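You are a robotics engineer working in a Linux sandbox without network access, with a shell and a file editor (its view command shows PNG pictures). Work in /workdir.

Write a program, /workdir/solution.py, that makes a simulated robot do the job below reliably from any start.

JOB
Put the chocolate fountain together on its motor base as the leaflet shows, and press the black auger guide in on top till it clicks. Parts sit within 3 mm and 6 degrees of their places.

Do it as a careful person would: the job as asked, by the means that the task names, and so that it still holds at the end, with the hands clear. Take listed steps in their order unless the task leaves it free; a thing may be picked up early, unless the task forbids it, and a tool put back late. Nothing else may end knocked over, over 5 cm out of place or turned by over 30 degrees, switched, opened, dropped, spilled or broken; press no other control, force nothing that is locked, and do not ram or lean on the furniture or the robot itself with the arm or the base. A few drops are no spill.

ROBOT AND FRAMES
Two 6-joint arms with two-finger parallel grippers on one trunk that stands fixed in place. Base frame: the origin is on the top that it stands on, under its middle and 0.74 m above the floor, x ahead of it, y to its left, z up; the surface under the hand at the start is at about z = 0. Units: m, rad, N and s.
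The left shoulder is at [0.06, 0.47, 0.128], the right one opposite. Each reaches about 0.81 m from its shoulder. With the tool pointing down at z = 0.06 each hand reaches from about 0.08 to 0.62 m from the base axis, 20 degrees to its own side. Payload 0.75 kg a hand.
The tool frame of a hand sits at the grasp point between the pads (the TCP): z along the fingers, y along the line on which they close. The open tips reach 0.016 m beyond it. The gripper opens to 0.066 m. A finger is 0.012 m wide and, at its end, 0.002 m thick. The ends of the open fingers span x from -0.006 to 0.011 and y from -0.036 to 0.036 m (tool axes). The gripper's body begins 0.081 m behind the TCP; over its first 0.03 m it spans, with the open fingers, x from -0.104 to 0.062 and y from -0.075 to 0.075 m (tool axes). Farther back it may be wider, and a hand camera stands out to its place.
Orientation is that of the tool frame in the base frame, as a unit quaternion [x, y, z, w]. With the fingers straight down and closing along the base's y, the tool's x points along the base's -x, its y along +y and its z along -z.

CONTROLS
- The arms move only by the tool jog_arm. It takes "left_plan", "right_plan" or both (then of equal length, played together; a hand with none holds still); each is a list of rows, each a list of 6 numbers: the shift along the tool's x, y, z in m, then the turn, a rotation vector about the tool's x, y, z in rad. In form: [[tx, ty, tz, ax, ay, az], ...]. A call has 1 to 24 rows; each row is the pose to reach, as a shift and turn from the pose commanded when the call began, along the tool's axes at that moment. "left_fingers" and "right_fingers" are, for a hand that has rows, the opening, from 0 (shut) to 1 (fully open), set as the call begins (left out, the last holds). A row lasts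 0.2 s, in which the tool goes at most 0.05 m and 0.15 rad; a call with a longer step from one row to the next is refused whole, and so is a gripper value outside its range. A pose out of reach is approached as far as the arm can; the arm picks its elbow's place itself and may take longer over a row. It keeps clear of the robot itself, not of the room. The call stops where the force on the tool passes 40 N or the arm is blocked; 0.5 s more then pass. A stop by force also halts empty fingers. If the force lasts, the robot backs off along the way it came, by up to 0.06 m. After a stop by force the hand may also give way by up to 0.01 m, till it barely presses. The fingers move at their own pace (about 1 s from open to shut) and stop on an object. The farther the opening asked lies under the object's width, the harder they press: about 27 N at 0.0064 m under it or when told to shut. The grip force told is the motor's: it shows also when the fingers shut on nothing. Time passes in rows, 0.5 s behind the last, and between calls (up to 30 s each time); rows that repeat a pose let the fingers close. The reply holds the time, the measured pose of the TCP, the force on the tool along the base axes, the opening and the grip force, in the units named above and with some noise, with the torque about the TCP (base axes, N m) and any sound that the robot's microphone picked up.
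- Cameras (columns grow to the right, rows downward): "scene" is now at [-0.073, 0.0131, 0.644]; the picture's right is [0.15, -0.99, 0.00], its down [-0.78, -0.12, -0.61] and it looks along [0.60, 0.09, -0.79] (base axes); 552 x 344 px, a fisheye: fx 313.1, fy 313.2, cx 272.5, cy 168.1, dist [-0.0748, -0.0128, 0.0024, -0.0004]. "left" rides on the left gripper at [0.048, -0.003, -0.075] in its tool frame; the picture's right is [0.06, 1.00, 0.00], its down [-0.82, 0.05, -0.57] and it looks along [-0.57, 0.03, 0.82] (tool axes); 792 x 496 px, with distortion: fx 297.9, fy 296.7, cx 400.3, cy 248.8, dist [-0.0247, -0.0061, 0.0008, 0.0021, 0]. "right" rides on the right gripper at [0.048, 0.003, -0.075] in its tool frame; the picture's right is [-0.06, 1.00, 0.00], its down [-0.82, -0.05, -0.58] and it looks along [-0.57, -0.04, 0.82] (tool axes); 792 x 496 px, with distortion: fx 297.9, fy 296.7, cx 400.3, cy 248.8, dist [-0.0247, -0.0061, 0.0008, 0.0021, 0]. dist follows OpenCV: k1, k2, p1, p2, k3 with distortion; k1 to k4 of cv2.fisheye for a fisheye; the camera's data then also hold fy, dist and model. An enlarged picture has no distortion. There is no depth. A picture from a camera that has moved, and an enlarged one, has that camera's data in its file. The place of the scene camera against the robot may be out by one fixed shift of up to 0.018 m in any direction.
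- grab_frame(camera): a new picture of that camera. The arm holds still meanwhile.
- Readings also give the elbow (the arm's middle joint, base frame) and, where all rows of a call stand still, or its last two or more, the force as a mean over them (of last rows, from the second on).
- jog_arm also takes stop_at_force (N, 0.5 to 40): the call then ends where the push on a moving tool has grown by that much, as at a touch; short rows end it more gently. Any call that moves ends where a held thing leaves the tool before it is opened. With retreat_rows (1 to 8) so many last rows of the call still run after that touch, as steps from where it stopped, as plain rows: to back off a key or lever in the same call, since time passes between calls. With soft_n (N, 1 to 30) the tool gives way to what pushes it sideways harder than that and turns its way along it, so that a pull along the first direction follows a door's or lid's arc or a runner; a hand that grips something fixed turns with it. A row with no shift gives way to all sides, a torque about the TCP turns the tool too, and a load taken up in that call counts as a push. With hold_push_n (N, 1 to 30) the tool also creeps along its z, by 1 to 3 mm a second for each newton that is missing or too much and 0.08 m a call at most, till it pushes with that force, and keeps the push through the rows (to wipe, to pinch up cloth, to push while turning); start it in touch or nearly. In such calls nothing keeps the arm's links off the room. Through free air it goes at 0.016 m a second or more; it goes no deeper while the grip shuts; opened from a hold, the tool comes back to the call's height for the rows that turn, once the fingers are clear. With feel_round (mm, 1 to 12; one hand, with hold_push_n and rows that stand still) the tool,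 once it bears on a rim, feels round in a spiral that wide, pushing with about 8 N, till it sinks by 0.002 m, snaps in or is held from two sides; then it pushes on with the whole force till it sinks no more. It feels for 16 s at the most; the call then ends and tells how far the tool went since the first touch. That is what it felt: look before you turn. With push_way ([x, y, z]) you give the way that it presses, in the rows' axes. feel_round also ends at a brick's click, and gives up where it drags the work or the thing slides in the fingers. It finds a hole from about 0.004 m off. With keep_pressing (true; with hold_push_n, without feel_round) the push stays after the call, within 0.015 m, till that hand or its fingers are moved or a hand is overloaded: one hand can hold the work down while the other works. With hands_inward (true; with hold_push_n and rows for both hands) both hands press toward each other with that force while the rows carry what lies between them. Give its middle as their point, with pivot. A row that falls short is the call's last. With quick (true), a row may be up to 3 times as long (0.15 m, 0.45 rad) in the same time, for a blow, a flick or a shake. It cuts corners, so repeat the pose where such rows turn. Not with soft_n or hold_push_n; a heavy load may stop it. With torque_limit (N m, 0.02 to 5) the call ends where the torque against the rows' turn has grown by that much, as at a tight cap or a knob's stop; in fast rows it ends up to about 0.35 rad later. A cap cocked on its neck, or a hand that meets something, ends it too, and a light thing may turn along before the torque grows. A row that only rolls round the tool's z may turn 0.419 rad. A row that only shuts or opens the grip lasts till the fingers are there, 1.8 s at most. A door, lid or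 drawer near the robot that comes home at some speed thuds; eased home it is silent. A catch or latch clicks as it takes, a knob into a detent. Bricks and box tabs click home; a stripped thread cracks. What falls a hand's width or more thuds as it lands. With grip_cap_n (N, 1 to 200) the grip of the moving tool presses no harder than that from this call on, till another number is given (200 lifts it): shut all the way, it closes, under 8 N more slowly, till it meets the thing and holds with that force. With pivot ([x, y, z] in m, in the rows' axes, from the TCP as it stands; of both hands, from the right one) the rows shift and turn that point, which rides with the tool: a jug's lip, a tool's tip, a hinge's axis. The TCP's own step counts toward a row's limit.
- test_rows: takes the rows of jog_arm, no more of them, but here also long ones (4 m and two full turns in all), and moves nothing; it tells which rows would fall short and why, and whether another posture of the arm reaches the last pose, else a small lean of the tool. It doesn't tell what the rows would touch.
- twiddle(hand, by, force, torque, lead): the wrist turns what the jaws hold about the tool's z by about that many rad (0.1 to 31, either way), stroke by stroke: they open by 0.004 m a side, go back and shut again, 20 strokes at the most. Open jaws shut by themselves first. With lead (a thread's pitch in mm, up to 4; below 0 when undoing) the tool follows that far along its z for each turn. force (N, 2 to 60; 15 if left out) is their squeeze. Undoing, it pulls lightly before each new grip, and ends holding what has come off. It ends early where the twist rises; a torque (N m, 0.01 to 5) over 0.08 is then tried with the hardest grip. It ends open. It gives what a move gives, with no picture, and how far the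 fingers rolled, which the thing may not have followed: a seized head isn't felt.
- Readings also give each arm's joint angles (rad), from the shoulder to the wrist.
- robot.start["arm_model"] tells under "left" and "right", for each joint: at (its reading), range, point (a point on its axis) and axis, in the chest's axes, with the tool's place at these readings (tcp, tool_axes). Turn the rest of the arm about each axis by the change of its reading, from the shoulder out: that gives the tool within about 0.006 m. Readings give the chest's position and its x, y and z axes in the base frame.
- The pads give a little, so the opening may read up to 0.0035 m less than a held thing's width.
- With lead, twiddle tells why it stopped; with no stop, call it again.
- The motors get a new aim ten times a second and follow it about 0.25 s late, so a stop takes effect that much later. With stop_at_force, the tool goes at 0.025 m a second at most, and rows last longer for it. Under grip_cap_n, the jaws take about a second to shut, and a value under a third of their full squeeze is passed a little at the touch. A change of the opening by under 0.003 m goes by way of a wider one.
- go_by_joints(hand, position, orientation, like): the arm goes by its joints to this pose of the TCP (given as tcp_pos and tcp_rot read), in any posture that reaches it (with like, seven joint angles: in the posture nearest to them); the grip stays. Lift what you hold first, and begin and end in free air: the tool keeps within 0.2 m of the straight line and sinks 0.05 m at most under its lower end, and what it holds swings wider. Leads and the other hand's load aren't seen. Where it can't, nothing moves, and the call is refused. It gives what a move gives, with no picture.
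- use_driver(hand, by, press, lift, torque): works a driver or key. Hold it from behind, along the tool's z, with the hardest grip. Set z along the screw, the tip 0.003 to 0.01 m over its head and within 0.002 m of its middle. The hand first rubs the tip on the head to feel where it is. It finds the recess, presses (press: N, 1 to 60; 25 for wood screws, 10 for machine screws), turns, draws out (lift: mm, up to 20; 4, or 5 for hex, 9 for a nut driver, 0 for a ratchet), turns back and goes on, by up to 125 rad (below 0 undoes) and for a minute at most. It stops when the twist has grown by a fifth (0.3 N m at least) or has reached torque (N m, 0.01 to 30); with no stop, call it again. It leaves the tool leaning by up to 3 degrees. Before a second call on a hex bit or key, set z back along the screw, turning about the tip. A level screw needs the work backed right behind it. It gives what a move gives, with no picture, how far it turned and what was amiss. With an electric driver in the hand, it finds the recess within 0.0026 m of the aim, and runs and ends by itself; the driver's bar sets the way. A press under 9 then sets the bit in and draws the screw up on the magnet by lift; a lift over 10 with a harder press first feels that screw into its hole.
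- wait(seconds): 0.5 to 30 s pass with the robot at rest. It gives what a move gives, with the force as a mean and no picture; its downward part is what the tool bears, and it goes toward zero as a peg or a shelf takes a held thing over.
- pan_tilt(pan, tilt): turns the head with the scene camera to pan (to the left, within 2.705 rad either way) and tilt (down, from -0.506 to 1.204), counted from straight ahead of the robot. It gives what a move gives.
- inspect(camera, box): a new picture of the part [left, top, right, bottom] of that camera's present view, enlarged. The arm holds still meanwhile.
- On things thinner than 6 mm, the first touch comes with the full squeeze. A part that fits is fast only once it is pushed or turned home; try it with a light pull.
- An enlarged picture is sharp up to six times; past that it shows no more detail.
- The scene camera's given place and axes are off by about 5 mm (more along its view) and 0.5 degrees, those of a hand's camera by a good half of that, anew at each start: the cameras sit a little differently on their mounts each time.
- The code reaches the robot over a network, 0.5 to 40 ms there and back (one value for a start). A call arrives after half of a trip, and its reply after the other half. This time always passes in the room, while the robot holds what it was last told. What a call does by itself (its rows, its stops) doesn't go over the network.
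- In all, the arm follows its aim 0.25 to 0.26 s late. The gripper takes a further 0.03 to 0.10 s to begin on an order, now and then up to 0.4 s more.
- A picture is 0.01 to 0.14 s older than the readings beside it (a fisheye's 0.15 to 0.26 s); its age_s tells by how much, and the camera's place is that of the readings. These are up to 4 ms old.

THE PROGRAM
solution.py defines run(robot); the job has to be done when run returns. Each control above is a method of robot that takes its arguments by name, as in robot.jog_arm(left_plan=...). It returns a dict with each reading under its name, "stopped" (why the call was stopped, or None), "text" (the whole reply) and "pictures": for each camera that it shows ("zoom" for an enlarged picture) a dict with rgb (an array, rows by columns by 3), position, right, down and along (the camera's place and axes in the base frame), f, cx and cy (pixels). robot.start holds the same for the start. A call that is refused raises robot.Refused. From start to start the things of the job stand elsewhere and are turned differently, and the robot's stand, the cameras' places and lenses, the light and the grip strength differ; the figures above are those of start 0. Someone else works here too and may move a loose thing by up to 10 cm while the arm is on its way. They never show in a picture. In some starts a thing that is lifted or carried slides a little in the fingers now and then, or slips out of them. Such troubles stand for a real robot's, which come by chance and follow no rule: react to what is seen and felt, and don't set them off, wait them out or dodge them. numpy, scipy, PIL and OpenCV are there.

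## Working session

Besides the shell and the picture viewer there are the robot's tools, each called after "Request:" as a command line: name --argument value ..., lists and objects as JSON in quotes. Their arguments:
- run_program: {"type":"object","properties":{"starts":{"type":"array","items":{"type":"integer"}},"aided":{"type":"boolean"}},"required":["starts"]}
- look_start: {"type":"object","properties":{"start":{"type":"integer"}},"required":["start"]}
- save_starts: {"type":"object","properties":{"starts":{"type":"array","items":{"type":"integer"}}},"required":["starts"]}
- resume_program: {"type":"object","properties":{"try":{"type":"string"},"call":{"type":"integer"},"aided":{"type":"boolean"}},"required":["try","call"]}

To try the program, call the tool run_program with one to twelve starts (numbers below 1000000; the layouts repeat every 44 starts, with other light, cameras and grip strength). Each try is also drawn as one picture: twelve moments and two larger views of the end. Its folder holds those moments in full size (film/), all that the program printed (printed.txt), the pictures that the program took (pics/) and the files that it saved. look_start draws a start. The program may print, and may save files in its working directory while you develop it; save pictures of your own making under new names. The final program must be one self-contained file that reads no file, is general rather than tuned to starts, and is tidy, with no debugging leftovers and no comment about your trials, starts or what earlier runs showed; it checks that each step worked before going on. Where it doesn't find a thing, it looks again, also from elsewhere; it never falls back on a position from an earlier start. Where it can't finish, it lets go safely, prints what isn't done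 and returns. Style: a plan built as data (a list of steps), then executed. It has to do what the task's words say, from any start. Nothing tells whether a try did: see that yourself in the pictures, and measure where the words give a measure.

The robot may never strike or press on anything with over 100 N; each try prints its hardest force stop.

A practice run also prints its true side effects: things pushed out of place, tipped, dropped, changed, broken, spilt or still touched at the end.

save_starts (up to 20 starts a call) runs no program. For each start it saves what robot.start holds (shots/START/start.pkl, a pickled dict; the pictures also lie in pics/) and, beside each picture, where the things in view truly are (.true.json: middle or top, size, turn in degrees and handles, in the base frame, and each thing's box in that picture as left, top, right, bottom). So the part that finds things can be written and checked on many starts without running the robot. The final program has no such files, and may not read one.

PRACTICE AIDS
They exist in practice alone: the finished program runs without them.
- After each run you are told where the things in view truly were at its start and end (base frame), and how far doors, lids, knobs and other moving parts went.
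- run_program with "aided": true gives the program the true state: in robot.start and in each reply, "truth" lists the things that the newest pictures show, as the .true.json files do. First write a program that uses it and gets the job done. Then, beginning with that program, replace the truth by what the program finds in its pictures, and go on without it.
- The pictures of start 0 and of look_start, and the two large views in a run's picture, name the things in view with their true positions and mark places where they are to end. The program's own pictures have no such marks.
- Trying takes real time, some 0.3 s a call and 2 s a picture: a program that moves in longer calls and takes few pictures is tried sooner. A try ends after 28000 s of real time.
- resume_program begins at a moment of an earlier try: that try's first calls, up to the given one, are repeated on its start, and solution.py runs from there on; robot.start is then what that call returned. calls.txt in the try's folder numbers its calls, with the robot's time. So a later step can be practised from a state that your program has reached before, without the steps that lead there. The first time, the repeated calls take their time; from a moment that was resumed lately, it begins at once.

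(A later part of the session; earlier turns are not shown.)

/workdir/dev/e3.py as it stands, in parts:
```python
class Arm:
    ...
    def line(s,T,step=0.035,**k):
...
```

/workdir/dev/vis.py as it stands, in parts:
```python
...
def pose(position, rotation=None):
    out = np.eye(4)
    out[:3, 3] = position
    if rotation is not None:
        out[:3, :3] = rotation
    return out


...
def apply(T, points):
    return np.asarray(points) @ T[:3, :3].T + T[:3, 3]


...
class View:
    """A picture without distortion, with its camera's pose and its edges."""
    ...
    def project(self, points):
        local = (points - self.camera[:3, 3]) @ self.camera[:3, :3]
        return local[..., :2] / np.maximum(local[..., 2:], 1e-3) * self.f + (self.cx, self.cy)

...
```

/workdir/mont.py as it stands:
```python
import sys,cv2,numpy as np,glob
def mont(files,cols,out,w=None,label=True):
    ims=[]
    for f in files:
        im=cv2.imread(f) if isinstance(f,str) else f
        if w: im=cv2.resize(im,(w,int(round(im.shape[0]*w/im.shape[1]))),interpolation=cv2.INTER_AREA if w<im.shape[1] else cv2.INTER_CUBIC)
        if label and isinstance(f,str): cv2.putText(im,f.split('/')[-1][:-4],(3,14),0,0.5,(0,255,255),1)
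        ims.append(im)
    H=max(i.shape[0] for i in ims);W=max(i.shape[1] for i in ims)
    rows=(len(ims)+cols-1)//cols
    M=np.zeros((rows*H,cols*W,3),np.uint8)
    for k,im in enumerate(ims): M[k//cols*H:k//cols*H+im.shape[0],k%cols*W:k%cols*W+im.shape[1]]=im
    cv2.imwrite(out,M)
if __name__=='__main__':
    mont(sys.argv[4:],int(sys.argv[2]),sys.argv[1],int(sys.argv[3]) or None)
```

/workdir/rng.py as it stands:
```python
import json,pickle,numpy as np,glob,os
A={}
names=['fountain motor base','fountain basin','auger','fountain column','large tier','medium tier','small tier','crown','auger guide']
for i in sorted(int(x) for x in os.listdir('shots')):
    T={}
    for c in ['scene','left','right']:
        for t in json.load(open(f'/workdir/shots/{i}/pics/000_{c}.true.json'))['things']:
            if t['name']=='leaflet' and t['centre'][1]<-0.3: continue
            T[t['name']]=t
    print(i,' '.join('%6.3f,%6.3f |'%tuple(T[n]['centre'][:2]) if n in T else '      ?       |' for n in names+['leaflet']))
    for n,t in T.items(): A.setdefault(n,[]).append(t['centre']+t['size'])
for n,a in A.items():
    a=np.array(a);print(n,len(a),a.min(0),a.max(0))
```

```bash
cd /workdir; cat dev/arm0.py dev/tools.py dev/e3.py dev/e2.py
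```

```text
# ---------------------------------------------------------------- arms

JOINTS = [0, 1, 3, 4, 5, 6]


def about_z(angle):
    c, s = np.cos(angle), np.sin(angle)
    return np.array([[c, -s, 0], [s, c, 0], [0, 0, 1.0]])


def about_y(angle):
    c, s = np.cos(angle), np.sin(angle)
    return np.array([[c, 0, s], [0, 1.0, 0], [-s, 0, c]])


def tool_axes(heading, lean):
    """The tool pointing down, leaning toward the heading, its fingers closing level."""
    return about_z(heading) @ about_y(np.pi - lean)


def wrapped(angle):
    return (angle + np.pi) % (2 * np.pi) - np.pi


class Linkage:
    """An arm's kinematics: waist, shoulder, elbow and a roll-pitch-roll wrist."""

    def __init__(self, model, chest):
        points = np.array(model["point"])
        self.shoulder = points[1] + chest
        self.signs = np.array([1, 1, 1, 1, 1, 1.0])
        self.signs[[0, 3, 5]] = np.sign(model["axis"][0][2])
        upper = points[3] - points[1]
        self.upper = np.linalg.norm(upper)
        self.fore = np.linalg.norm(points[5] - points[3])
        self.hand = np.linalg.norm(model["tcp"] - points[5])
        waist = self.signs[0] * model["at"][0]
        self.bend = np.arctan2(upper[:2] @ (np.cos(waist), np.sin(waist)), upper[2]) - model["at"][1]
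        self.limits = np.array(model["range"])[JOINTS]

    def links(self, q):
        """The elbow, the wrist and the tool's pose."""
        waist = about_z(q[0])
        elbow = self.shoulder + waist @ about_y(q[1] + self.bend) @ UP * self.upper
        forearm = waist @ about_y(q[1] + q[2])
        wrist = elbow + forearm @ UP * self.fore
        R = forearm @ about_z(q[3]) @ about_y(q[4]) @ about_z(q[5])
        return elbow, wrist, pose(wrist + R[:, 2] * self.hand, R)

    def tool(self, q):
        return self.links(q)[2]

    def solve(self, T, roll=0.0):
        """Joint angles for a tool pose (elbow up, forearm rolled least from roll), or None if too far."""
        x, y, z = T[:3, 3] - T[:3, 2] * self.hand - self.shoulder
        span = np.sqrt(x * x + y * y + z * z)
        cosine = (span ** 2 - self.upper ** 2 - self.fore ** 2) / (2 * self.upper * self.fore)
        if abs(cosine) >= 1:
            return None
        knee = np.arccos(cosine)
        rise = np.arctan2(np.hypot(x, y), z) - np.arctan2(self.fore * np.sin(knee), self.upper + self.fore * cosine)
        waist = np.arctan2(y, x)
        W = (about_z(waist) @ about_y(rise + knee)).T @ T[:3, :3]
        if np.hypot(W[0, 2], W[1, 2]) > 0.03:
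            roll += wrapped(2 * (np.arctan2(W[1, 2], W[0, 2]) - roll)) / 2
        W = about_z(-roll) @ W
        return np.array([waist, rise - self.bend, knee + self.bend, roll,
                         np.arctan2(W[0, 2], W[2, 2]), np.arctan2(W[1, 0], W[1, 1])])

    def jacobian(self, q, point=(0, 0, 0)):
        """How a point of the tool shifts and turns with each joint."""
        T = self.tool(q)
        columns = []
        for step in np.eye(6) * 1e-5:
            moved = self.tool(q + step)
            columns.append(np.r_[apply(moved, point) - apply(T, point),
                                 Rotation.from_matrix(moved[:3, :3] @ T[:3, :3].T).as_rotvec()])
        return np.array(columns).T * 1e5

    def bearing(self, point):
        return np.arctan2(point[1] - self.shoulder[1], point[0] - self.shoulder[0])
import pickle,glob,sys,os
sys.path.insert(0,'/workdir')
from mont import mont
np.set_printoptions(precision=4,suppress=True,linewidth=170)
TRUE={'motor base':'fountain motor base','basin':'fountain basin','column':'fountain column'}
def overlay(view,items,others=(),scale=1,crop=None):
    im=cv2.cvtColor(view.rgb,cv2.COLOR_RGB2BGR)
    if scale!=1: im=cv2.resize(im,None,fx=scale,fy=scale,interpolation=cv2.INTER_CUBIC)
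    allp=[]
    for k,(sh,T) in enumerate(items):
        P,N=outline(view,sh,T,[o for j,o in enumerate(items) if j!=k]+list(others),spacing=7/scale)
        U=(view.project(P)+0.5)*scale-0.5; allp.append(U)
        for u in U: cv2.circle(im,tuple(int(x) for x in np.round(u*16)),12,[(0,0,255),(0,255,0),(255,255,0),(255,0,255)][k%4],-1,cv2.LINE_AA,4)
    if crop is not None and len(allp[0]):
        U=allp[0]; c=(U.min(0)+U.max(0))/2; s=(U.max(0)-U.min(0)).max()/2*crop
        M=np.float32([[1,0,s-c[0]],[0,1,s-c[1]]]); im=cv2.warpAffine(im,M,(int(2*s),int(2*s)))
    return im
def grid(a,b,c,step):
    return np.stack(np.meshgrid(*[np.arange(-np.floor(x/step),np.floor(x/step)+.1)*step for x in (a,b,c)],indexing='ij'),-1).reshape(-1,3)
class Arm:
    def __init__(s,robot,h):
        s.robot,s.h=robot,h; s.L=Linkage(robot.start['arm_model'][h],np.array(robot.start['chest position']))
        s.last=robot.start; s.slack=np.array([.0045,.008,.008,.003,.004,.004]); s.lean=np.zeros(6)
    @property
    def T(s): return pose(s.last[s.h+'_tcp_pos'],Rotation.from_quat(s.last[s.h+'_tcp_rot']).as_matrix())
    @property
    def q(s): return s.L.solve(s.T)
    def play(s,path,hold=2,**k):
        q0=s.q; prev=q0; lean=s.lean.copy(); aims=[]
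        for q in path:
            lean=np.where(abs(q-prev)>1e-4,np.sign(q-prev),lean); prev=np.where(abs(q-prev)>1e-4,q,prev)
            aims.append(q+s.slack*(lean-s.lean))
        aims+=[aims[-1]]*hold; s.lean=lean; base=q0
        for i in range(0,len(aims),24):
            back=inverse(s.L.tool(base)); rows=[]
            for a in aims[i:i+24]:
                D=back@s.L.tool(a); rows.append([float(x) for x in np.r_[D[:3,3],Rotation.from_matrix(D[:3,:3]).as_rotvec()]])
            s.last=s.robot.jog_arm(**{s.h+'_plan':rows},**k); base=aims[i:i+24][-1]
            if s.last['stopped']: print('STOP',s.last['stopped']); break
    def line(s,T,step=0.035,**k):
        A=s.T; a0,a1=s.L.bearing(A[:3,3]),s.L.bearing(T[:3,3]); sh=s.L.shoulder
        p0,p1=about_z(-a0)@(A[:3,3]-sh),about_z(-a1)@(T[:3,3]-sh); R0,R1=about_z(-a0)@A[:3,:3],about_z(-a1)@T[:3,:3]
        rv=Rotation.from_matrix(R1@R0.T).as_rotvec()
        n=int(np.ceil(max((np.linalg.norm(p1-p0)+abs(a1-a0)*max(p0[0],p1[0]))/step,(np.linalg.norm(rv)+abs(a1-a0))/0.11,1)))
        path=[]
        for t in np.arange(1,n+1)/n:
            Z=about_z(a0+(a1-a0)*t); path.append(s.L.solve(pose(sh+Z@(p0+(p1-p0)*t),Z@turn(rv*t)@R0)))
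        s.play(path,**k)
    def fine(s,p,n=4,verbose=False):
        for i in range(n):
            e=p-s.T[:3,3]
            if np.linalg.norm(e)<0.0003: break
            q=s.q; dq=np.r_[np.linalg.solve(s.L.jacobian(q)[:3,:3],e),0,0,0]; dq[abs(dq)<3e-4]=0
            l0=s.lean.copy(); s.play([q+dq])
            if verbose: print('   want',np.round(dq[:3]*1e3,1),'got',np.round((s.q-q)*1e3,1),'rev',(l0!=s.lean)[:3]*1,'err',np.round((p-s.T[:3,3])*1e3,1))
def shot(robot,cam,X=None,size=None,tag=None,A=None):
    if X is None: p=robot.grab_frame(camera=cam)['pictures'][cam]
    else:
        T=A.T; c=apply(T,[0.048,0,-0.075]); sg=1 if cam=='left' else -1
        ax=T[:3,:3]@np.array([[0.06*sg,1,0],[-0.82,0.05*sg,-0.57],[-0.57,0.035*sg,0.82]]).T
        l=(X-c)@ax; u,v=l[:2]/l[2]*298+(400,249); s=size/l[2]*298
        p=robot.inspect(camera=cam,box=[int(max(0,u-s)),int(max(0,v-s)),int(min(792,u+s)),int(min(496,v+s))])['pictures']['zoom']
    LOG.append(dict(tag=tag,pic=p,cam=cam,reads={h:a.last for h,a in ARMS.items()}))
LOG=[];ARMS={}
def run(robot):
    tr={t['name']:t for t in robot.grab_frame(camera='scene')['truth']}
    robot.start.pop('pictures')
    for h in ('left','right'):
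        A=ARMS[h]=Arm(robot,h); A.line(pose(A.L.shoulder+[0.25,0,0.17],tool_axes(0,0)))
    robot.pan_tilt(pan=0,tilt=1.0)
    tr.update({t['name']:t for t in robot.grab_frame(camera='scene')['truth']})
    def visit(h,name,views,size):
        A=ARMS[h]; t=tr[TRUE.get(name,name)]; c=np.array(t['centre']); a=A.L.bearing(c)
        for k,(back,z,lean,dh) in enumerate(views):
            hd=a+dh; p=np.r_[c[:2]-back*np.array([np.cos(hd),np.sin(hd)]),z]
            if k==0: A.line(pose(np.r_[p[:2],max(z,0.22)],tool_axes(hd,max(lean,0.35))))
            A.line(pose(p,tool_axes(hd,lean)),hold=4); print(name,k,np.round((A.T[:3,3]-p)*1e3,1),A.q)
            shot(robot,h,tag=(name,'raw',k,c),A=A); shot(robot,h,c,size,tag=(name,'zoom',k,c),A=A)
    def up(h):
        A=ARMS[h]; T=A.T; T[2,3]=max(0.22,T[2,3]); A.line(T)
    visit('right','large tier',[(0,0.08,0,0),(0.02,0.08,0.3,0),(0.06,0.1,0.5,0)],0.09); up('right')
    visit('right','medium tier',[(0,0.07,0.2,0),(0.03,0.06,0.5,0),(0.06,0.06,0.75,0)],0.075); up('right')
    visit('right','small tier',[(0,0.07,0,0),(0.02,0.06,0.4,0)],0.06); up('right')
    visit('right','crown',[(0,0.06,0,0),(0.02,0.05,0.5,0),(0.04,0.045,0.8,0)],0.04)
    A=ARMS['right']; c=np.array(tr['crown']['centre']); a=A.L.bearing(c)
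    p=np.r_[c[:2],0.06]; A.line(pose(p,tool_axes(a,0.3)),hold=4); A.fine(p,verbose=True)
    rad=about_z(a)@[1,0,0.]; tan=about_z(a)@[0,1,0.]
    for d in (rad,tan,UP):
        for k in (1,2,4,3,2,0,-2,-1,0):
            print('step',k); A.fine(p+d*k*1e-3,verbose=True); shot(robot,'right',c,0.045,tag=('crown','step',k,c),A=A)
    up('right')
    visit('right','auger guide',[(0,0.07,0,0),(0.02,0.05,0.5,0),(0.03,0.05,0.7,0)],0.035); up('right')
    visit('right','motor base',[(0,0.13,0.2,0),(0.05,0.12,0.6,0),(0.1,0.08,0.8,0)],0.1); up('right')
    A.line(pose(A.L.shoulder+[0.25,0,0.17],tool_axes(0,0)))
    visit('left','basin',[(0,0.09,0,0),(0.04,0.08,0.5,0),(0.13,0.06,0.8,0)],0.12); up('left')
    visit('left','auger',[(0,0.2,0,0),(0.0,0.2,0.5,0),(0.07,0.13,0.7,0)],0.1); up('left')
    visit('left','column',[(0,0.19,0.3,0),(0.0,0.19,0.6,0),(0.08,0.13,0.8,0),(0.1,0.08,1.0,0)],0.1); up('left')
    A=ARMS['left']; A.line(pose([0.25,0.1,0.25],tool_axes(-1.0,0.0)))
    B=ARMS['right']; B.line(pose([0.2,-0.15,0.3],tool_axes(1.3,1.1)))
    shot(robot,'right',tag=('hand',0)); A.line(pose([0.25,0.1,0.25],tool_axes(-0.2,0.0))); shot(robot,'right',tag=('hand',1))
    A.line(pose([0.25,0.1,0.25],tool_axes(-1.8,0.0))); shot(robot,'right',tag=('hand',2))
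    pickle.dump(LOG,open('log.pkl','wb'))
def proj(p,X):
    d=np.array(X)-p['position']; c=np.array([d@p['right'],d@p['down'],d@p['along']])
    r=np.hypot(c[0],c[1]); th=np.arctan2(r,c[2]); k=p['dist']
    td=th*(1+k[0]*th**2+k[1]*th**4+k[2]*th**6+k[3]*th**8)
    return p['cx']+p['f']*td*c[0]/r, p['cy']+p['fy']*td*c[1]/r
NAMES=['fountain motor base','fountain basin','auger','fountain column','large tier','medium tier','small tier','crown','auger guide']
def run(robot):
    B=Rob(robot)
    for h in ('left','right'):
        p,R=B.cmd[h]; v=p-SH[h]; r=np.hypot(*v[:2]); a=radial(h,p)
        r2=min(r,0.36)
        B.go(h,SH[h]+[r2*np.cos(a),r2*np.sin(a),0.3-0.128],toolR(a,0),step=0.045,turn=0.14)
        B.go(h,SH[h]+[0.25,0,0.3-0.128],toolR(0,0),step=0.045,turn=0.14)
    robot.pan_tilt(pan=0.0,tilt=1.0)
    r=robot.grab_frame(camera='scene'); p=r['pictures']['scene']
    D={'scene':p,'truth':{t['name']:t for t in r['truth']},'tiles':[],'parts':{}}
    for v in (120,240):
        for u in (90,200,310,420):
            D['tiles'].append(B.zoom('scene',[u-70,v-70,u+70,v+70]))
    for n in NAMES:
        if n not in D['truth']: print('missing',n); continue
        t=D['truth'][n]
        u,v=proj(p,t['centre']); s=max(t['size'])/np.linalg.norm(np.array(t['centre'])-p['position'])*313*0.62
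        s=max(s,24)
        D['parts'][n]=B.zoom('scene',[max(0,u-s),max(0,v-s),min(552,u+s),min(344,v+s)])
    pickle.dump(D,open('survey.pkl','wb'))
```

View /workdir/start0/pics/000_scene.png

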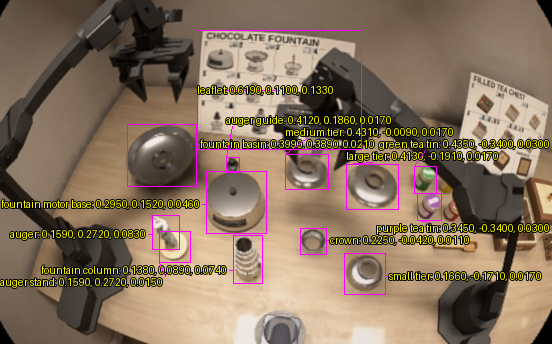

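```bash
cd /workdir; python3 rng.py; cat shots/0/pics/000_scene.true.json 2>/dev/null | head -c 3500; ls shots/0 shots/0/pics; cat dev/bundle.py
```

```text
0  0.295, 0.152 |  0.399, 0.389 |  0.159, 0.272 |  0.138, 0.089 |  0.413,-0.191 |  0.431,-0.009 |  0.166,-0.171 |  0.225,-0.042 |  0.412, 0.186 |  0.619, 0.110 |
1  0.249, 0.136 |  0.296, 0.355 | -0.007, 0.261 |  0.063, 0.103 |  0.293,-0.177 |  0.340,-0.015 |  0.137,-0.195 |  0.111,-0.023 |  0.139, 0.299 |       ?       |
2  0.370, 0.057 |  0.405, 0.260 |  0.116, 0.252 |  0.141, 0.023 |  0.402,-0.285 |  0.413,-0.104 |  0.133,-0.301 |  0.248,-0.166 |  0.228, 0.014 |  0.617,-0.006 |
3  0.223, 0.036 |  0.383, 0.260 |  0.164, 0.197 |  0.381, 0.010 |  0.497,-0.316 |  0.413,-0.122 |  0.272,-0.251 |  0.041,-0.138 |  0.269,-0.122 |  0.619, 0.010 |
4  0.298, 0.017 |  0.396, 0.288 |  0.114, 0.163 |  0.223, 0.176 |  0.464,-0.312 |  0.432,-0.145 |  0.272,-0.159 |  0.118,-0.159 |  0.147, 0.071 |  0.619, 0.010 |
5  0.262, 0.054 |  0.342, 0.279 |  0.121, 0.247 |  0.012, 0.099 |  0.364,-0.262 |  0.374,-0.108 |  0.216,-0.277 |  0.073,-0.156 |  0.178,-0.180 |  0.569, 0.010 |
6  0.210, 0.090 |  0.344, 0.310 |  0.132, 0.340 |  0.040, 0.215 |  0.374,-0.194 |  0.388,-0.035 |  0.042,-0.127 |  0.212,-0.099 |  0.186, 0.246 |  0.567, 0.111 |
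7  0.183,-0.067 |  0.381, 0.229 |  0.177, 0.242 |  0.186, 0.117 |  0.409,-0.300 |  0.441,-0.107 |  0.176,-0.337 |  0.047,-0.156 |  0.227,-0.236 |       ?       |
8  0.063, 0.178 |  0.334, 0.347 |  0.132, 0.330 |  0.376, 0.076 |  0.369,-0.234 |  0.383,-0.064 |  0.238,-0.052 |  0.199,-0.181 |  0.120,-0.025 |  0.569, 0.060 |
9  0.168, 0.032 |  0.348, 0.282 |  0.126, 0.325 |  0.175, 0.203 |  0.457,-0.244 |  0.373, 0.016 |  0.101,-0.153 |  0.265,-0.182 |  0.389, 0.135 |  0.569, 0.060 |
10  0.274, 0.168 |  0.333, 0.434 |  0.155, 0.361 |  0.062, 0.303 |  0.366,-0.239 |  0.363,-0.015 |  0.167,-0.264 |  0.213, 0.017 |  0.133, 0.163 |  0.569, 0.060 |
11  0.329, 0.114 |  0.394, 0.386 |  0.152, 0.309 |  0.462, 0.204 |  0.410,-0.195 |  0.359,-0.026 |  0.190,-0.284 |  0.152,-0.057 |  0.222,-0.034 |  0.619, 0.110 |
12  0.233,-0.016 |  0.403, 0.274 |  0.182, 0.271 |  0.375, 0.006 |  0.442,-0.310 |  0.421,-0.145 |  0.300,-0.275 |  0.124,-0.199 |  0.374, 0.094 |  0.619, 0.010 |
13  0.249, 0.134 |  0.386, 0.365 |  0.156, 0.348 |  0.274,-0.061 |  0.439,-0.190 |  0.429, 0.012 |  0.104,-0.247 |  0.281,-0.167 |  0.417, 0.171 |  0.619, 0.110 |
14  0.344, 0.176 |  0.385, 0.395 |  0.209, 0.365 |  0.137, 0.136 |  0.347,-0.247 |  0.368,-0.003 |  0.103,-0.267 |  0.125,-0.062 |  0.246, 0.006 |  0.569, 0.060 |
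15  0.302, 0.109 |  0.387, 0.370 |  0.214, 0.334 |  0.076, 0.094 |  0.369,-0.195 |  0.440,-0.015 |  0.151,-0.131 |  0.304,-0.055 |  0.192, 0.180 |  0.619, 0.110 |
16  0.351, 0.021 |  0.397, 0.246 |  0.234, 0.311 |  0.231, 0.181 |  0.419,-0.287 |  0.434,-0.125 |  0.123,-0.274 |  0.197, 0.036 |  0.129, 0.129 |  0.619, 0.010 |
17  0.225, 0.032 |  0.398, 0.271 |  0.207, 0.276 |  0.154, 0.171 |  0.219,-0.171 |  0.414,-0.102 |  0.252,-0.321 |  0.365, 0.052 |  0.453, 0.033 |  0.619, 0.010 |
18  0.261, 0.021 |  0.392, 0.339 |  0.203, 0.409 |  0.065, 0.204 |  0.432,-0.194 |  0.436, 0.001 |  0.289,-0.161 |  0.394, 0.186 |  0.101,-0.105 |       ?       |
19  0.300, 0.080 |  0.337, 0.335 |  0.153, 0.289 |  0.048, 0.331 |  0.420,-0.247 |  0.365,-0.085 |  0.236,-0.237 |  0.233,-0.064 |  0.157,-0.025 |  0.569, 0.060 |
20  0.251,-0.026 |  0.402, 0.249 |  0.200, 0.288 |  0.237, 0.141 |  0.406,-0.278 |  0.443,-0.107 |  0.069,-0.186 |  0.281,-0.356 |  0.381, 0.063 |  0.619, 0.010 |
21  0.260, 0.076 |  0.339, 0.322 |  0.158, 0.252 |  0.104, 0.044 |  0.433,-0.262 |  0.342,-0.084 |  0.278,-0.290 | -0.008,-0.124 |  0.231,-0.074 |  0.569, 0.060 |
22  0.339, 0.133 |  0.344, 0.466 |  0.157, 0.381 |  0.174, 0.238 |  0.370,-0.196 |  0.371,-0.032 |  0.079,-0.137 |  0.098, 0.048 |  0.219, 0.060 |       ?       |
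23  0.232, 0.085 |  0.339, 0.320 |  0.152, 0.316 |  0.378, 0.111 |  0.301,-0.231 |  0.391,-0.080 |  0.124,-0.256 |  0.095,-0.072 |  0.205,-0.069 |  0.569, 0.060 |
24  0.332, 0.119 |  0.418, 0.409 |  0.181, 0.342 |  0.089, 0.154 |  0.471,-0.260 |  0.420,-0.049 |  0.258,-0.232 |  0.161, 0.025 |  0.304,-0.024 |  0.616, 0.061 |
25  0.238, 0.170 |  0.386, 0.440 |  0.216, 0.389 |  0.100, 0.267 |  0.434,-0.196 |  0.379,-0.029 |  0.212,-0.150 |  0.433, 0.107 |  0.357, 0.081 |  0.619, 0.110 |
26  0.210, 0.037 |  0.392, 0.376 |  0.186, 0.362 |  0.261, 0.198 |  0.410,-0.161 |  0.446,-0.013 |  0.237,-0.270 |  0.415, 0.204 |  0.382, 0.097 |  0.619, 0.110 |
27  0.273, 0.037 |  0.348, 0.245 |  0.053, 0.238 |  0.125,-0.051 |  0.278,-0.302 |  0.368,-0.143 |  0.098,-0.271 |  0.243,-0.160 |  0.150, 0.075 |  0.569, 0.010 |
28  0.289, 0.038 |  0.384, 0.236 |  0.200, 0.234 |  0.083, 0.102 |  0.433,-0.302 |  0.440,-0.122 |  0.229,-0.355 |  0.119,-0.161 |  0.450, 0.011 |  0.619, 0.010 |
29  0.339, 0.041 |  0.387, 0.255 |  0.092, 0.220 |  0.193,-0.026 |  0.428,-0.275 |  0.440,-0.115 |  0.287,-0.335 |  0.111,-0.065 |  0.280,-0.088 |  0.619, 0.010 |
fountain motor base 30 [ 0.063 -0.067  0.046  0.146  0.146  0.092] [0.37  0.178 0.046 0.146 0.146 0.092]
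fountain basin 30 [0.296 0.229 0.021 0.202 0.202 0.042] [0.418 0.466 0.021 0.202 0.202 0.042]
auger 30 [-0.007  0.163  0.083  0.029  0.029  0.142] [0.234 0.409 0.083 0.029 0.029 0.142]
fountain column 30 [ 0.012 -0.061  0.074  0.056  0.056  0.148] [0.462 0.331 0.074 0.056 0.056 0.148]
large tier 30 [ 0.219 -0.316  0.017  0.144  0.144  0.033] [ 0.497 -0.161  0.017  0.144  0.144  0.033]
medium tier 30 [ 0.34  -0.145  0.017  0.116  0.116  0.033] [0.446 0.016 0.017 0.116 0.116 0.033]
small tier 30 [ 0.042 -0.355  0.017  0.09   0.09   0.033] [ 0.3   -0.052  0.017  0.09   0.09   0.033]
crown 30 [-0.008 -0.356  0.011  0.058  0.058  0.021] [0.433 0.204 0.011 0.058 0.058 0.021]
auger guide 30 [ 0.101 -0.236  0.017  0.034  0.033  0.034] [0.453 0.299 0.017 0.034 0.033 0.034]
auger stand 25 [0.053 0.163 0.015 0.07  0.07  0.029] [0.234 0.389 0.015 0.07  0.07  0.029]
leaflet 26 [ 0.567 -0.006  0.133  0.42   0.193  0.265] [0.619 0.111 0.133 0.42  0.193 0.265]
purple tea tin 30 [ 0.245 -0.44   0.03   0.047  0.047  0.06 ] [ 0.345 -0.34   0.03   0.047  0.047  0.06 ]
green tea tin 29 [ 0.335 -0.44   0.03   0.047  0.047  0.06 ] [ 0.435 -0.34   0.03   0.047  0.047  0.06 ]
black tea tin 5 [ 0.335 -0.61   0.03   0.047  0.047  0.06 ] [ 0.435 -0.51   0.03   0.047  0.047  0.06 ]
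yellow tea tin 20 [ 0.335 -0.525  0.03   0.047  0.047  0.06 ] [ 0.435 -0.425  0.03   0.047  0.047  0.06 ]
blue tea tin 5 [ 0.245 -0.61   0.03   0.047  0.047  0.06 ] [ 0.345 -0.51   0.03   0.047  0.047  0.06 ]
red tea tin 22 [ 0.245 -0.525  0.03   0.047  0.047  0.06 ] [ 0.345 -0.425  0.03   0.047  0.047  0.06 ]
tea scoop 17 [ 0.195 -0.53   0.009  0.15   0.03   0.018] [ 0.245 -0.43   0.009  0.15   0.03   0.018]
{"time_s": 0.0, "things": [{"name": "fountain motor base", "centre": [0.295, 0.152, 0.046], "size": [0.146, 0.146, 0.092], "yaw": -89.0, "tilt": 0, "foot_top_z": [0.0, 0.092], "box": [206, 171, 266, 233]}, {"name": "fountain basin", "centre": [0.399, 0.389, 0.021], "size": [0.202, 0.202, 0.042], "yaw": -87.0, "tilt": 0, "foot_top_z": [0.0, 0.042], "box": [127, 124, 196, 186]}, {"name": "auger", "centre": [0.159, 0.272, 0.083], "size": [0.029, 0.029, 0.142], "yaw": -104.0, "tilt": 0, "foot_top_z": [0.012, 0.154], "box": [152, 215, 179, 249]}, {"name": "fountain column", "centre": [0.138, 0.089, 0.074], "size": [0.056, 0.056, 0.148], "yaw": -140.0, "tilt": 0, "foot_top_z": [0.0, 0.148], "box": [233, 235, 262, 283]}, {"name": "large tier", "centre": [0.413, -0.191, 0.017], "size": [0.144, 0.144, 0.033], "yaw": 14.0, "tilt": 0, "foot_top_z": [0.0, 0.033], "box": [346, 164, 398, 209]}, {"name": "medium tier", "centre": [0.431, -0.009, 0.017], "size": [0.116, 0.116, 0.033], "yaw": -101.0, "tilt": 0, "foot_top_z": [0.0, 0.033], "box": [285, 154, 328, 189]}, {"name": "small tier", "centre": [0.166, -0.171, 0.017], "size": [0.09, 0.09, 0.033], "yaw": 79.0, "tilt": 0, "foot_top_z": [0.0, 0.033], "box": [344, 253, 385, 294]}, {"name": "crown", "centre": [0.225, -0.042, 0.011], "size": [0.058, 0.058, 0.021], "yaw": -163.0, "tilt": 0, "foot_top_z": [0.0, 0.021], "box": [300, 228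, 326, 254]}, {"name": "auger guide", "centre": [0.412, 0.186, 0.017], "size": [0.034, 0.033, 0.034], "yaw": -71.0, "tilt": 0, "foot_top_z": [0.0, 0.034], "box": [226, 157, 239, 172]}, {"name": "auger stand", "centre": [0.159, 0.272, 0.015], "size": [0.07, 0.07, 0.029], "yaw": -104.0, "tilt": 0, "foot_top_z": [0.0, 0.029], "box": [159, 231, 190, 262]}, {"name": "leaflet", "centre": [0.619, 0.11, 0.133], "size": [0.42, 0.193, 0.265], "yaw": -90.0, "tilt": 0, "foot_top_z": [0.0, 0.265], "box": [197, 30, 361, 149]}, {"name": "purple tea tin", "centre": [0.345, -0.34, 0.03], "size": [0.047, 0.047, 0.06], "yaw": -65.0, "tilt": 0, "foot_top_z": [0.0, 0.06], "box": [417, 193, 441, 220]}, {"name": "green tea tin", "centre": [0.435, -0.34, 0.03], "size": [0.047, 0.047, 0.06], "yaw": -92.0, "tilt": 0, "foot_top_z": [0.0, 0.06], "box": [414, 166, 436, 193]}]}shots/0:
pics
start.pkl

shots/0/pics:
000_left.json
000_left.png
000_left.true.json
000_right.json
000_right.png
000_right.true.json
000_scene.json
000_scene.png
000_scene.true.json
def load_views(n):
    V=[]
    S=[pickle.load(open(f,'rb')) for f in sorted(glob.glob('/workdir/runs/006_start*/survey.pkl'))]
    PO=pickle.load(open('/workdir/dev/poses.pkl','rb'))
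    for k,D in enumerate(S): V.append([View(D['parts'][TRUE.get(n,n)]),PO[n,k]])
    LOG=pickle.load(open('/workdir/runs/008_start3/log.pkl','rb')); FITS=pickle.load(open('/workdir/dev/fits8.pkl','rb'))
    for i,e in enumerate(LOG):
        if e['tag'][0]==n and e['tag'][1]=='zoom': V.append([View(e['pic']),FITS[i]])
    return V
def bundle(sh,V,fix,iters=(1.2,1.0,.8,.6,.5,.4,.3,.3,.25,.25),others=None):
    C=sh.circles.copy(); C0=C.copy(); m=len(C); nv=len(V); a=np.linspace(0,2*np.pi,150,endpoint=False)
    er=np.c_[np.cos(a),np.sin(a),0*a]; et=np.c_[-np.sin(a),np.cos(a),0*a]
    for sc in iters:
      for rep in range(2):
        H=np.zeros((2*m+5*nv,)*2); g=np.zeros(len(H)); stat=np.zeros((m,2))
        for k,(v,T) in enumerate(V):
            eye=apply(inverse(T),v.camera[:3,3]); px=v.pixel_size(apply(T,UP*sh.height/2)); s=max(sc*1e-3/px,0.8)
            for j in range(m):
                keep=~sh.hides(er*C0[j,0]+UP*C0[j,1],eye); P=apply(T,er*C[j,0]+UP*C[j,1]); keep&=v.inside(v.project(P))
                if others: 
                    for o,W in others[k]: keep&=~o.hides(apply(inverse(W),P),apply(inverse(W),v.camera[:3,3]))
                if keep.sum()<3: continue
                P=P[keep]; U=v.project(P); t=unit(v.project(P+1e-4*et[keep]@T[:3,:3].T)-U); N=np.c_[-t[:,1],t[:,0]]
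                arms=P-T[:3,3]; ways=[er[keep]@T[:3,:3].T,T[:3,2]]+list(np.eye(3))+[np.cross(e,arms) for e in np.eye(3)[:2]]
                J=np.array([((v.project(P+1e-5*w)-U)*N).sum(1) for w in ways]).T*1e5
                off,st=v.crossings(U,N,3*s); b=st*np.exp(-.5*(off/s)**2); tot=b.sum(1)+1e-9; r=(b*off).sum(1)/tot; w=tot/(tot+.3)/s**2*min(1,C[j,0]/0.015)
                idx=np.r_[2*j,2*j+1,2*m+5*k+np.arange(5)]; H[np.ix_(idx,idx)]+=J.T@(J*w[:,None]); g[idx]+=J.T@(w*r); stat[j]+=[b.max(1).sum(),len(b)]
        pr=np.r_[np.full(2*m,1/0.0006**2),np.tile([1/.01**2]*3+[1/.05**2]*2,nv)]
        for j,c,val in fix: pr[2*j+c]=1e14; g[2*j+c]+=1e14*(val*1e-3-C[j,c])
        d=np.linalg.solve(H+np.diag(pr),g); C+=d[:2*m].reshape(m,2)
        for k in range(nv): V[k][1]=nudged(V[k][1],np.r_[d[2*m+5*k:][:5],0])
    print(' '.join('(%.2f,%.2f)[%.2f,%d]'%(c[0]*1e3,c[1]*1e3,s[0]/max(s[1],1),s[1]) for c,s in zip(C,stat)))
    return C
def rzmap(sh,V,res=0.0001):
    rs=np.arange(0.002,sh.radius+.002,res); zs=np.arange(-.002,sh.height+.002,res); a=np.linspace(0,2*np.pi,48,endpoint=False)
    R,Z=np.meshgrid(rs,zs); acc=np.zeros(R.shape)
    for v,T in V:
        F=v.field(1.0)
        for t in a:
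            er=T[:3,:3]@[np.cos(t),np.sin(t),0]; et=T[:3,:3]@[-np.sin(t),np.cos(t),0]
            P=T[:3,3]+R[...,None]*er+Z[...,None]*T[:3,2]; U=v.project(P); d=unit(v.project(P+1e-4*et)-U); U=U.astype(np.float32)
            f=cv2.remap(F,U[...,0],U[...,1],cv2.INTER_LINEAR); acc+=np.maximum(0,f[...,0]*(d[...,1]**2-d[...,0]**2)-2*f[...,1]*d[...,0]*d[...,1])**2
    im=cv2.cvtColor(np.uint8(np.clip(acc/acc.max()*255,0,255)),cv2.COLOR_GRAY2BGR)[::-1].copy()
    return im,rs,zs
```

```bash
cd /workdir; cat > dev/lib.py <<'E'
import os
for f in ('head','vis','shapes','arm0','tools'):
    exec(open('/workdir/dev/%s.py'%f).read())
E
cat > /tmp/a.py <<'E'
exec(open('/workdir/dev/lib.py').read())
LOG=pickle.load(open('/workdir/runs/008_start3/log.pkl','rb'))
print([(i,e['tag'][:3]) for i,e in enumerate(LOG) if e['tag'][1]!='step' and e['tag'][1]!='raw'])
ims=[cv2.cvtColor(e['pic']['rgb'],cv2.COLOR_RGB2BGR) for e in LOG if e['tag'][0]=='hand']
ims.append(cv2.imread('shots/5/pics/000_left.png'))
mont(ims,2,'v/a.png',792)
E
python3 /tmp/a.py; cat mont.py
```

```text
[(1, ('large tier', 'zoom', 0)), (3, ('large tier', 'zoom', 1)), (5, ('large tier', 'zoom', 2)), (7, ('medium tier', 'zoom', 0)), (9, ('medium tier', 'zoom', 1)), (11, ('medium tier', 'zoom', 2)), (13, ('small tier', 'zoom', 0)), (15, ('small tier', 'zoom', 1)), (17, ('crown', 'zoom', 0)), (19, ('crown', 'zoom', 1)), (21, ('crown', 'zoom', 2)), (50, ('auger guide', 'zoom', 0)), (52, ('auger guide', 'zoom', 1)), (54, ('auger guide', 'zoom', 2)), (56, ('motor base', 'zoom', 0)), (58, ('motor base', 'zoom', 1)), (60, ('motor base', 'zoom', 2)), (62, ('basin', 'zoom', 0)), (64, ('basin', 'zoom', 1)), (66, ('basin', 'zoom', 2)), (68, ('auger', 'zoom', 0)), (70, ('auger', 'zoom', 1)), (72, ('auger', 'zoom', 2)), (74, ('column',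 'zoom', 0)), (76, ('column', 'zoom', 1)), (78, ('column', 'zoom', 2)), (80, ('column', 'zoom', 3)), (81, ('hand', 0)), (82, ('hand', 1)), (83, ('hand', 2))]
import sys,cv2,numpy as np,glob
def mont(files,cols,out,w=None,label=True):
    ims=[]
    for f in files:
        im=cv2.imread(f) if isinstance(f,str) else f
        if w: im=cv2.resize(im,(w,int(round(im.shape[0]*w/im.shape[1]))),interpolation=cv2.INTER_AREA if w<im.shape[1] else cv2.INTER_CUBIC)
        if label and isinstance(f,str): cv2.putText(im,f.split('/')[-1][:-4],(3,14),0,0.5,(0,255,255),1)
        ims.append(im)
    H=max(i.shape[0] for i in ims);W=max(i.shape[1] for i in ims)
    rows=(len(ims)+cols-1)//cols
    M=np.zeros((rows*H,cols*W,3),np.uint8)
    for k,im in enumerate(ims): M[k//cols*H:k//cols*H+im.shape[0],k%cols*W:k%cols*W+im.shape[1]]=im
    cv2.imwrite(out,M)
if __name__=='__main__':
    mont(sys.argv[4:],int(sys.argv[2]),sys.argv[1],int(sys.argv[3]) or None)
```

View /workdir/v/a.png

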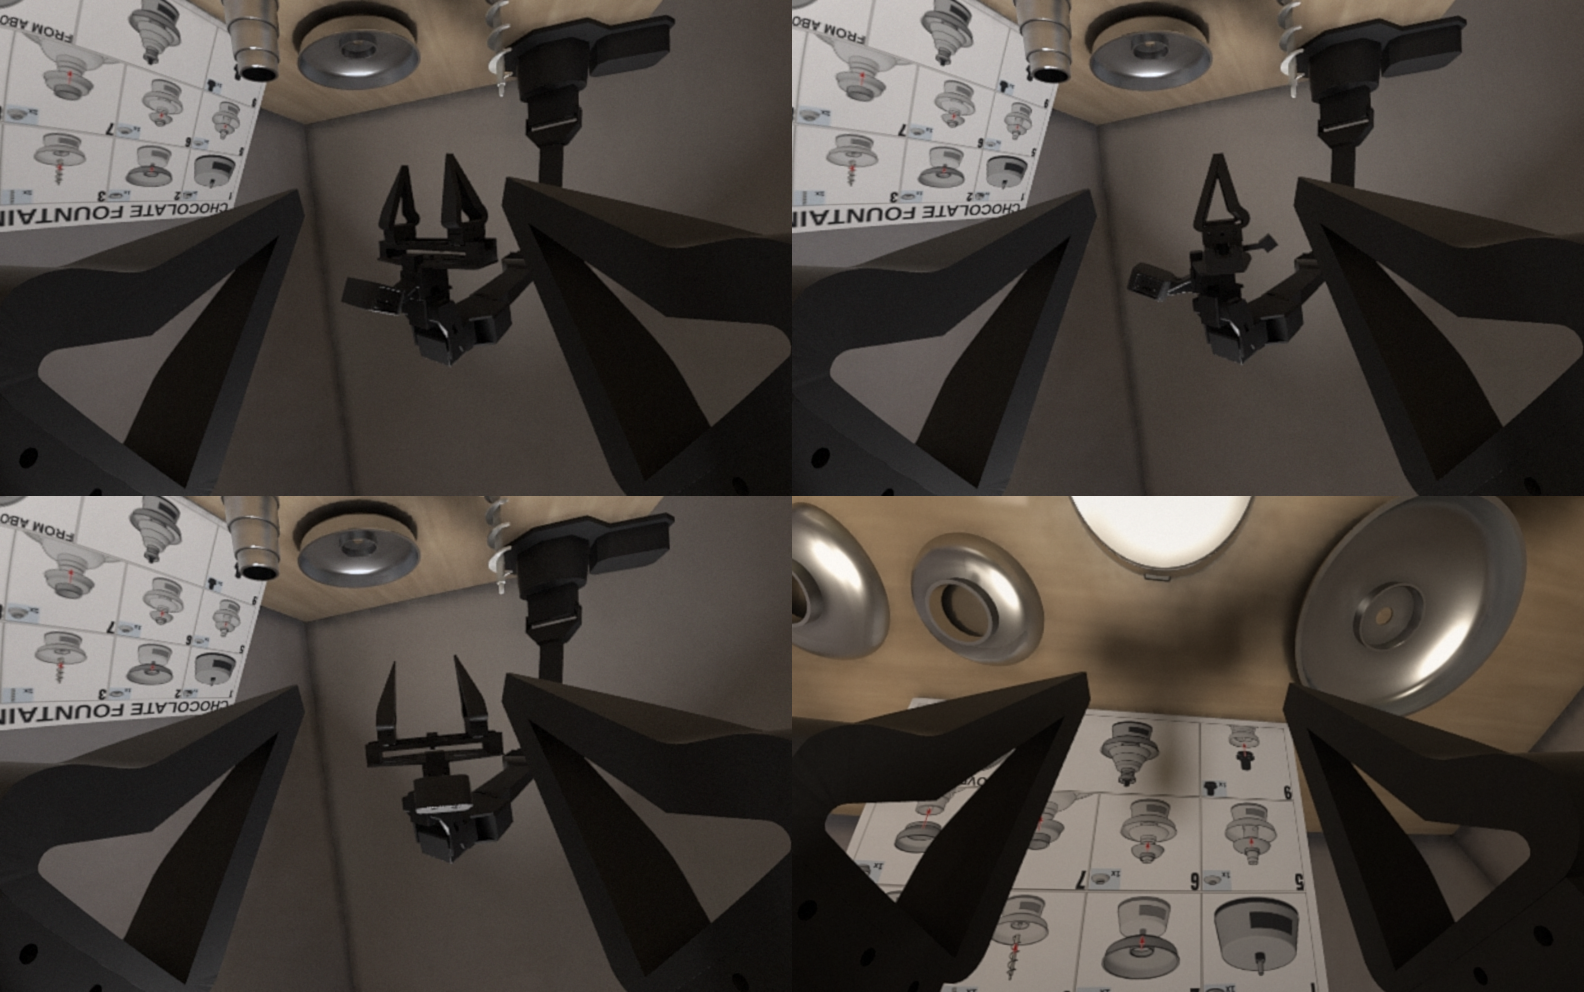

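```bash
cd /workdir; cat > /tmp/a.py <<'E'
exec(open('/workdir/dev/lib.py').read())
LOG=pickle.load(open('/workdir/runs/008_start3/log.pkl','rb'))
ims=[]
for i,ax in ((82,0),(83,1)):
    e=LOG[i]; v=View(e['pic']); r=e['reads']['left']
    T=pose(r['left_tcp_pos'],Rotation.from_quat(r['left_tcp_rot']).as_matrix())
    a,z=np.meshgrid(np.arange(-0.14,0.14,0.0005),np.arange(-0.24,0.05,0.0005))
    P=np.zeros(a.shape+(3,)); P[...,ax]=a; P[...,2]=z
    U=v.project(apply(T,P)).astype(np.float32)
    im=cv2.remap(cv2.cvtColor(v.rgb,cv2.COLOR_RGB2BGR),U[...,0],U[...,1],cv2.INTER_CUBIC)
    im=np.uint8(np.clip(im*3.0,0,255))
    for k in range(0,560,40): cv2.line(im,(k,0),(k,580),(0,255,0) if k==280 else (0,110,0),1)
    for k in range(0,580,40): cv2.line(im,(0,k),(560,k),(0,255,0) if k==480 else (0,110,0),1)
    ims.append(im)
for i in (68,72): ims.append(cv2.cvtColor(LOG[i-1]['pic']['rgb'],cv2.COLOR_RGB2BGR))
mont(ims,2,'v/a.png',560)
E
python3 /tmp/a.py
```

```text
(no output)
```

View /workdir/v/a.png

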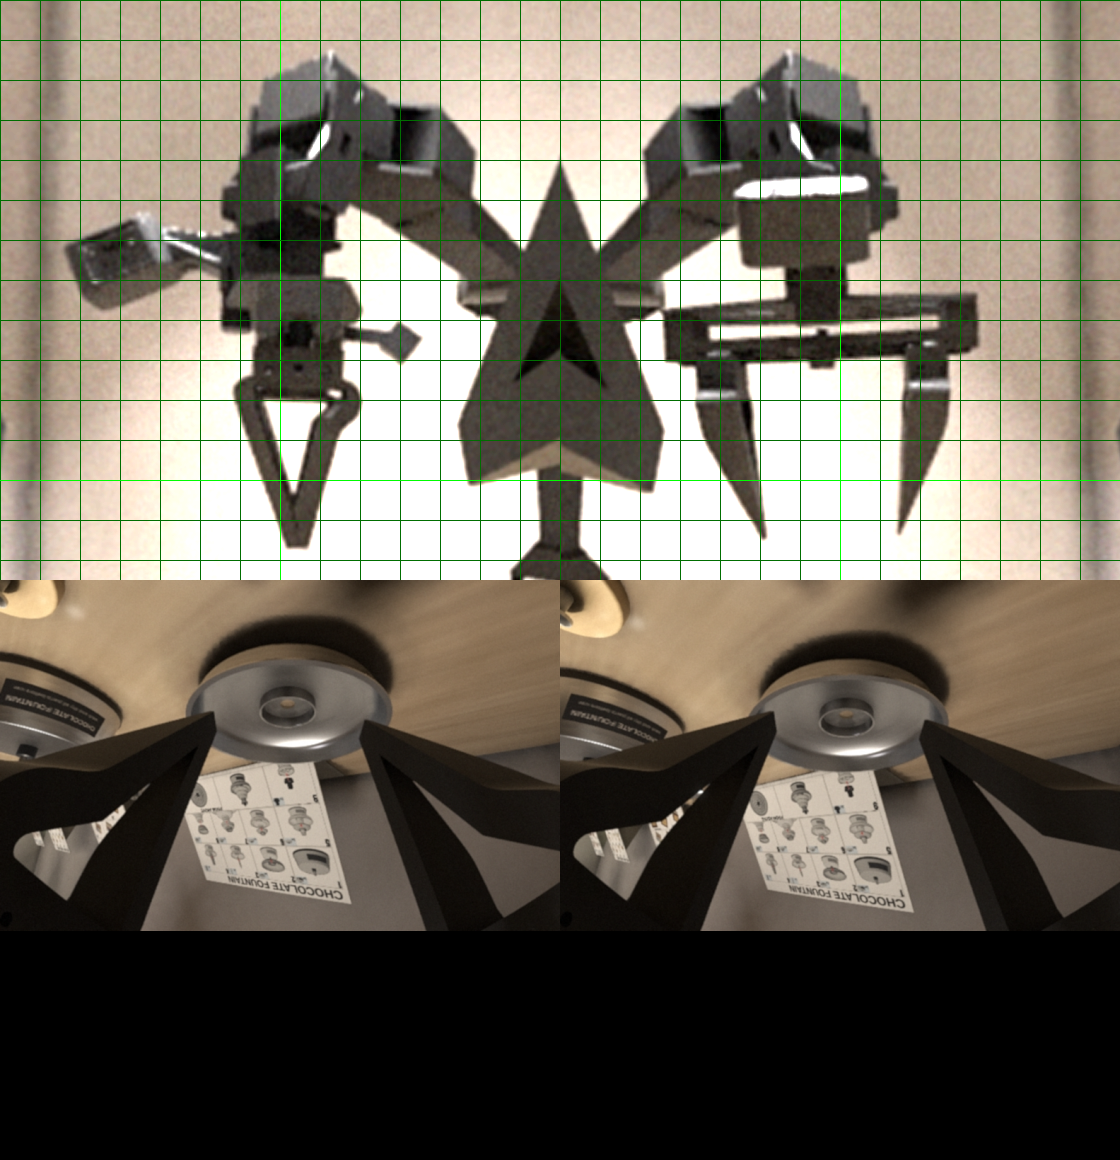

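```bash
cd /workdir
cat > /tmp/a.py <<'E'
exec(open('/workdir/dev/lib.py').read())
S=[pickle.load(open(f,'rb')) for f in sorted(glob.glob('/workdir/runs/006_start*/survey.pkl'))]
ims=[cv2.cvtColor(D['parts']['auger']['rgb'],cv2.COLOR_RGB2BGR) for D in S[:6]]
mont(ims,3,'v/a.png',480)
print([ (D['truth']['auger']['centre'],D['truth']['auger']['yaw'],D['truth']['auger']['tilt']) for D in S])
E
python3 /tmp/a.py
```

```text
[([0.159, 0.272, 0.083], -104.0, 0), ([-0.007, 0.261, 0.083], -110.0, 0), ([0.155, 0.361, 0.083], -111.0, 0), ([0.207, 0.276, 0.083], -116.0, 0), ([0.116, 0.252, 0.083], -111.0, 0), ([0.158, 0.252, 0.083], -66.0, 0), ([0.121, 0.247, 0.083], -91.0, 0), ([0.132, 0.33, 0.083], -80.0, 0)]
```

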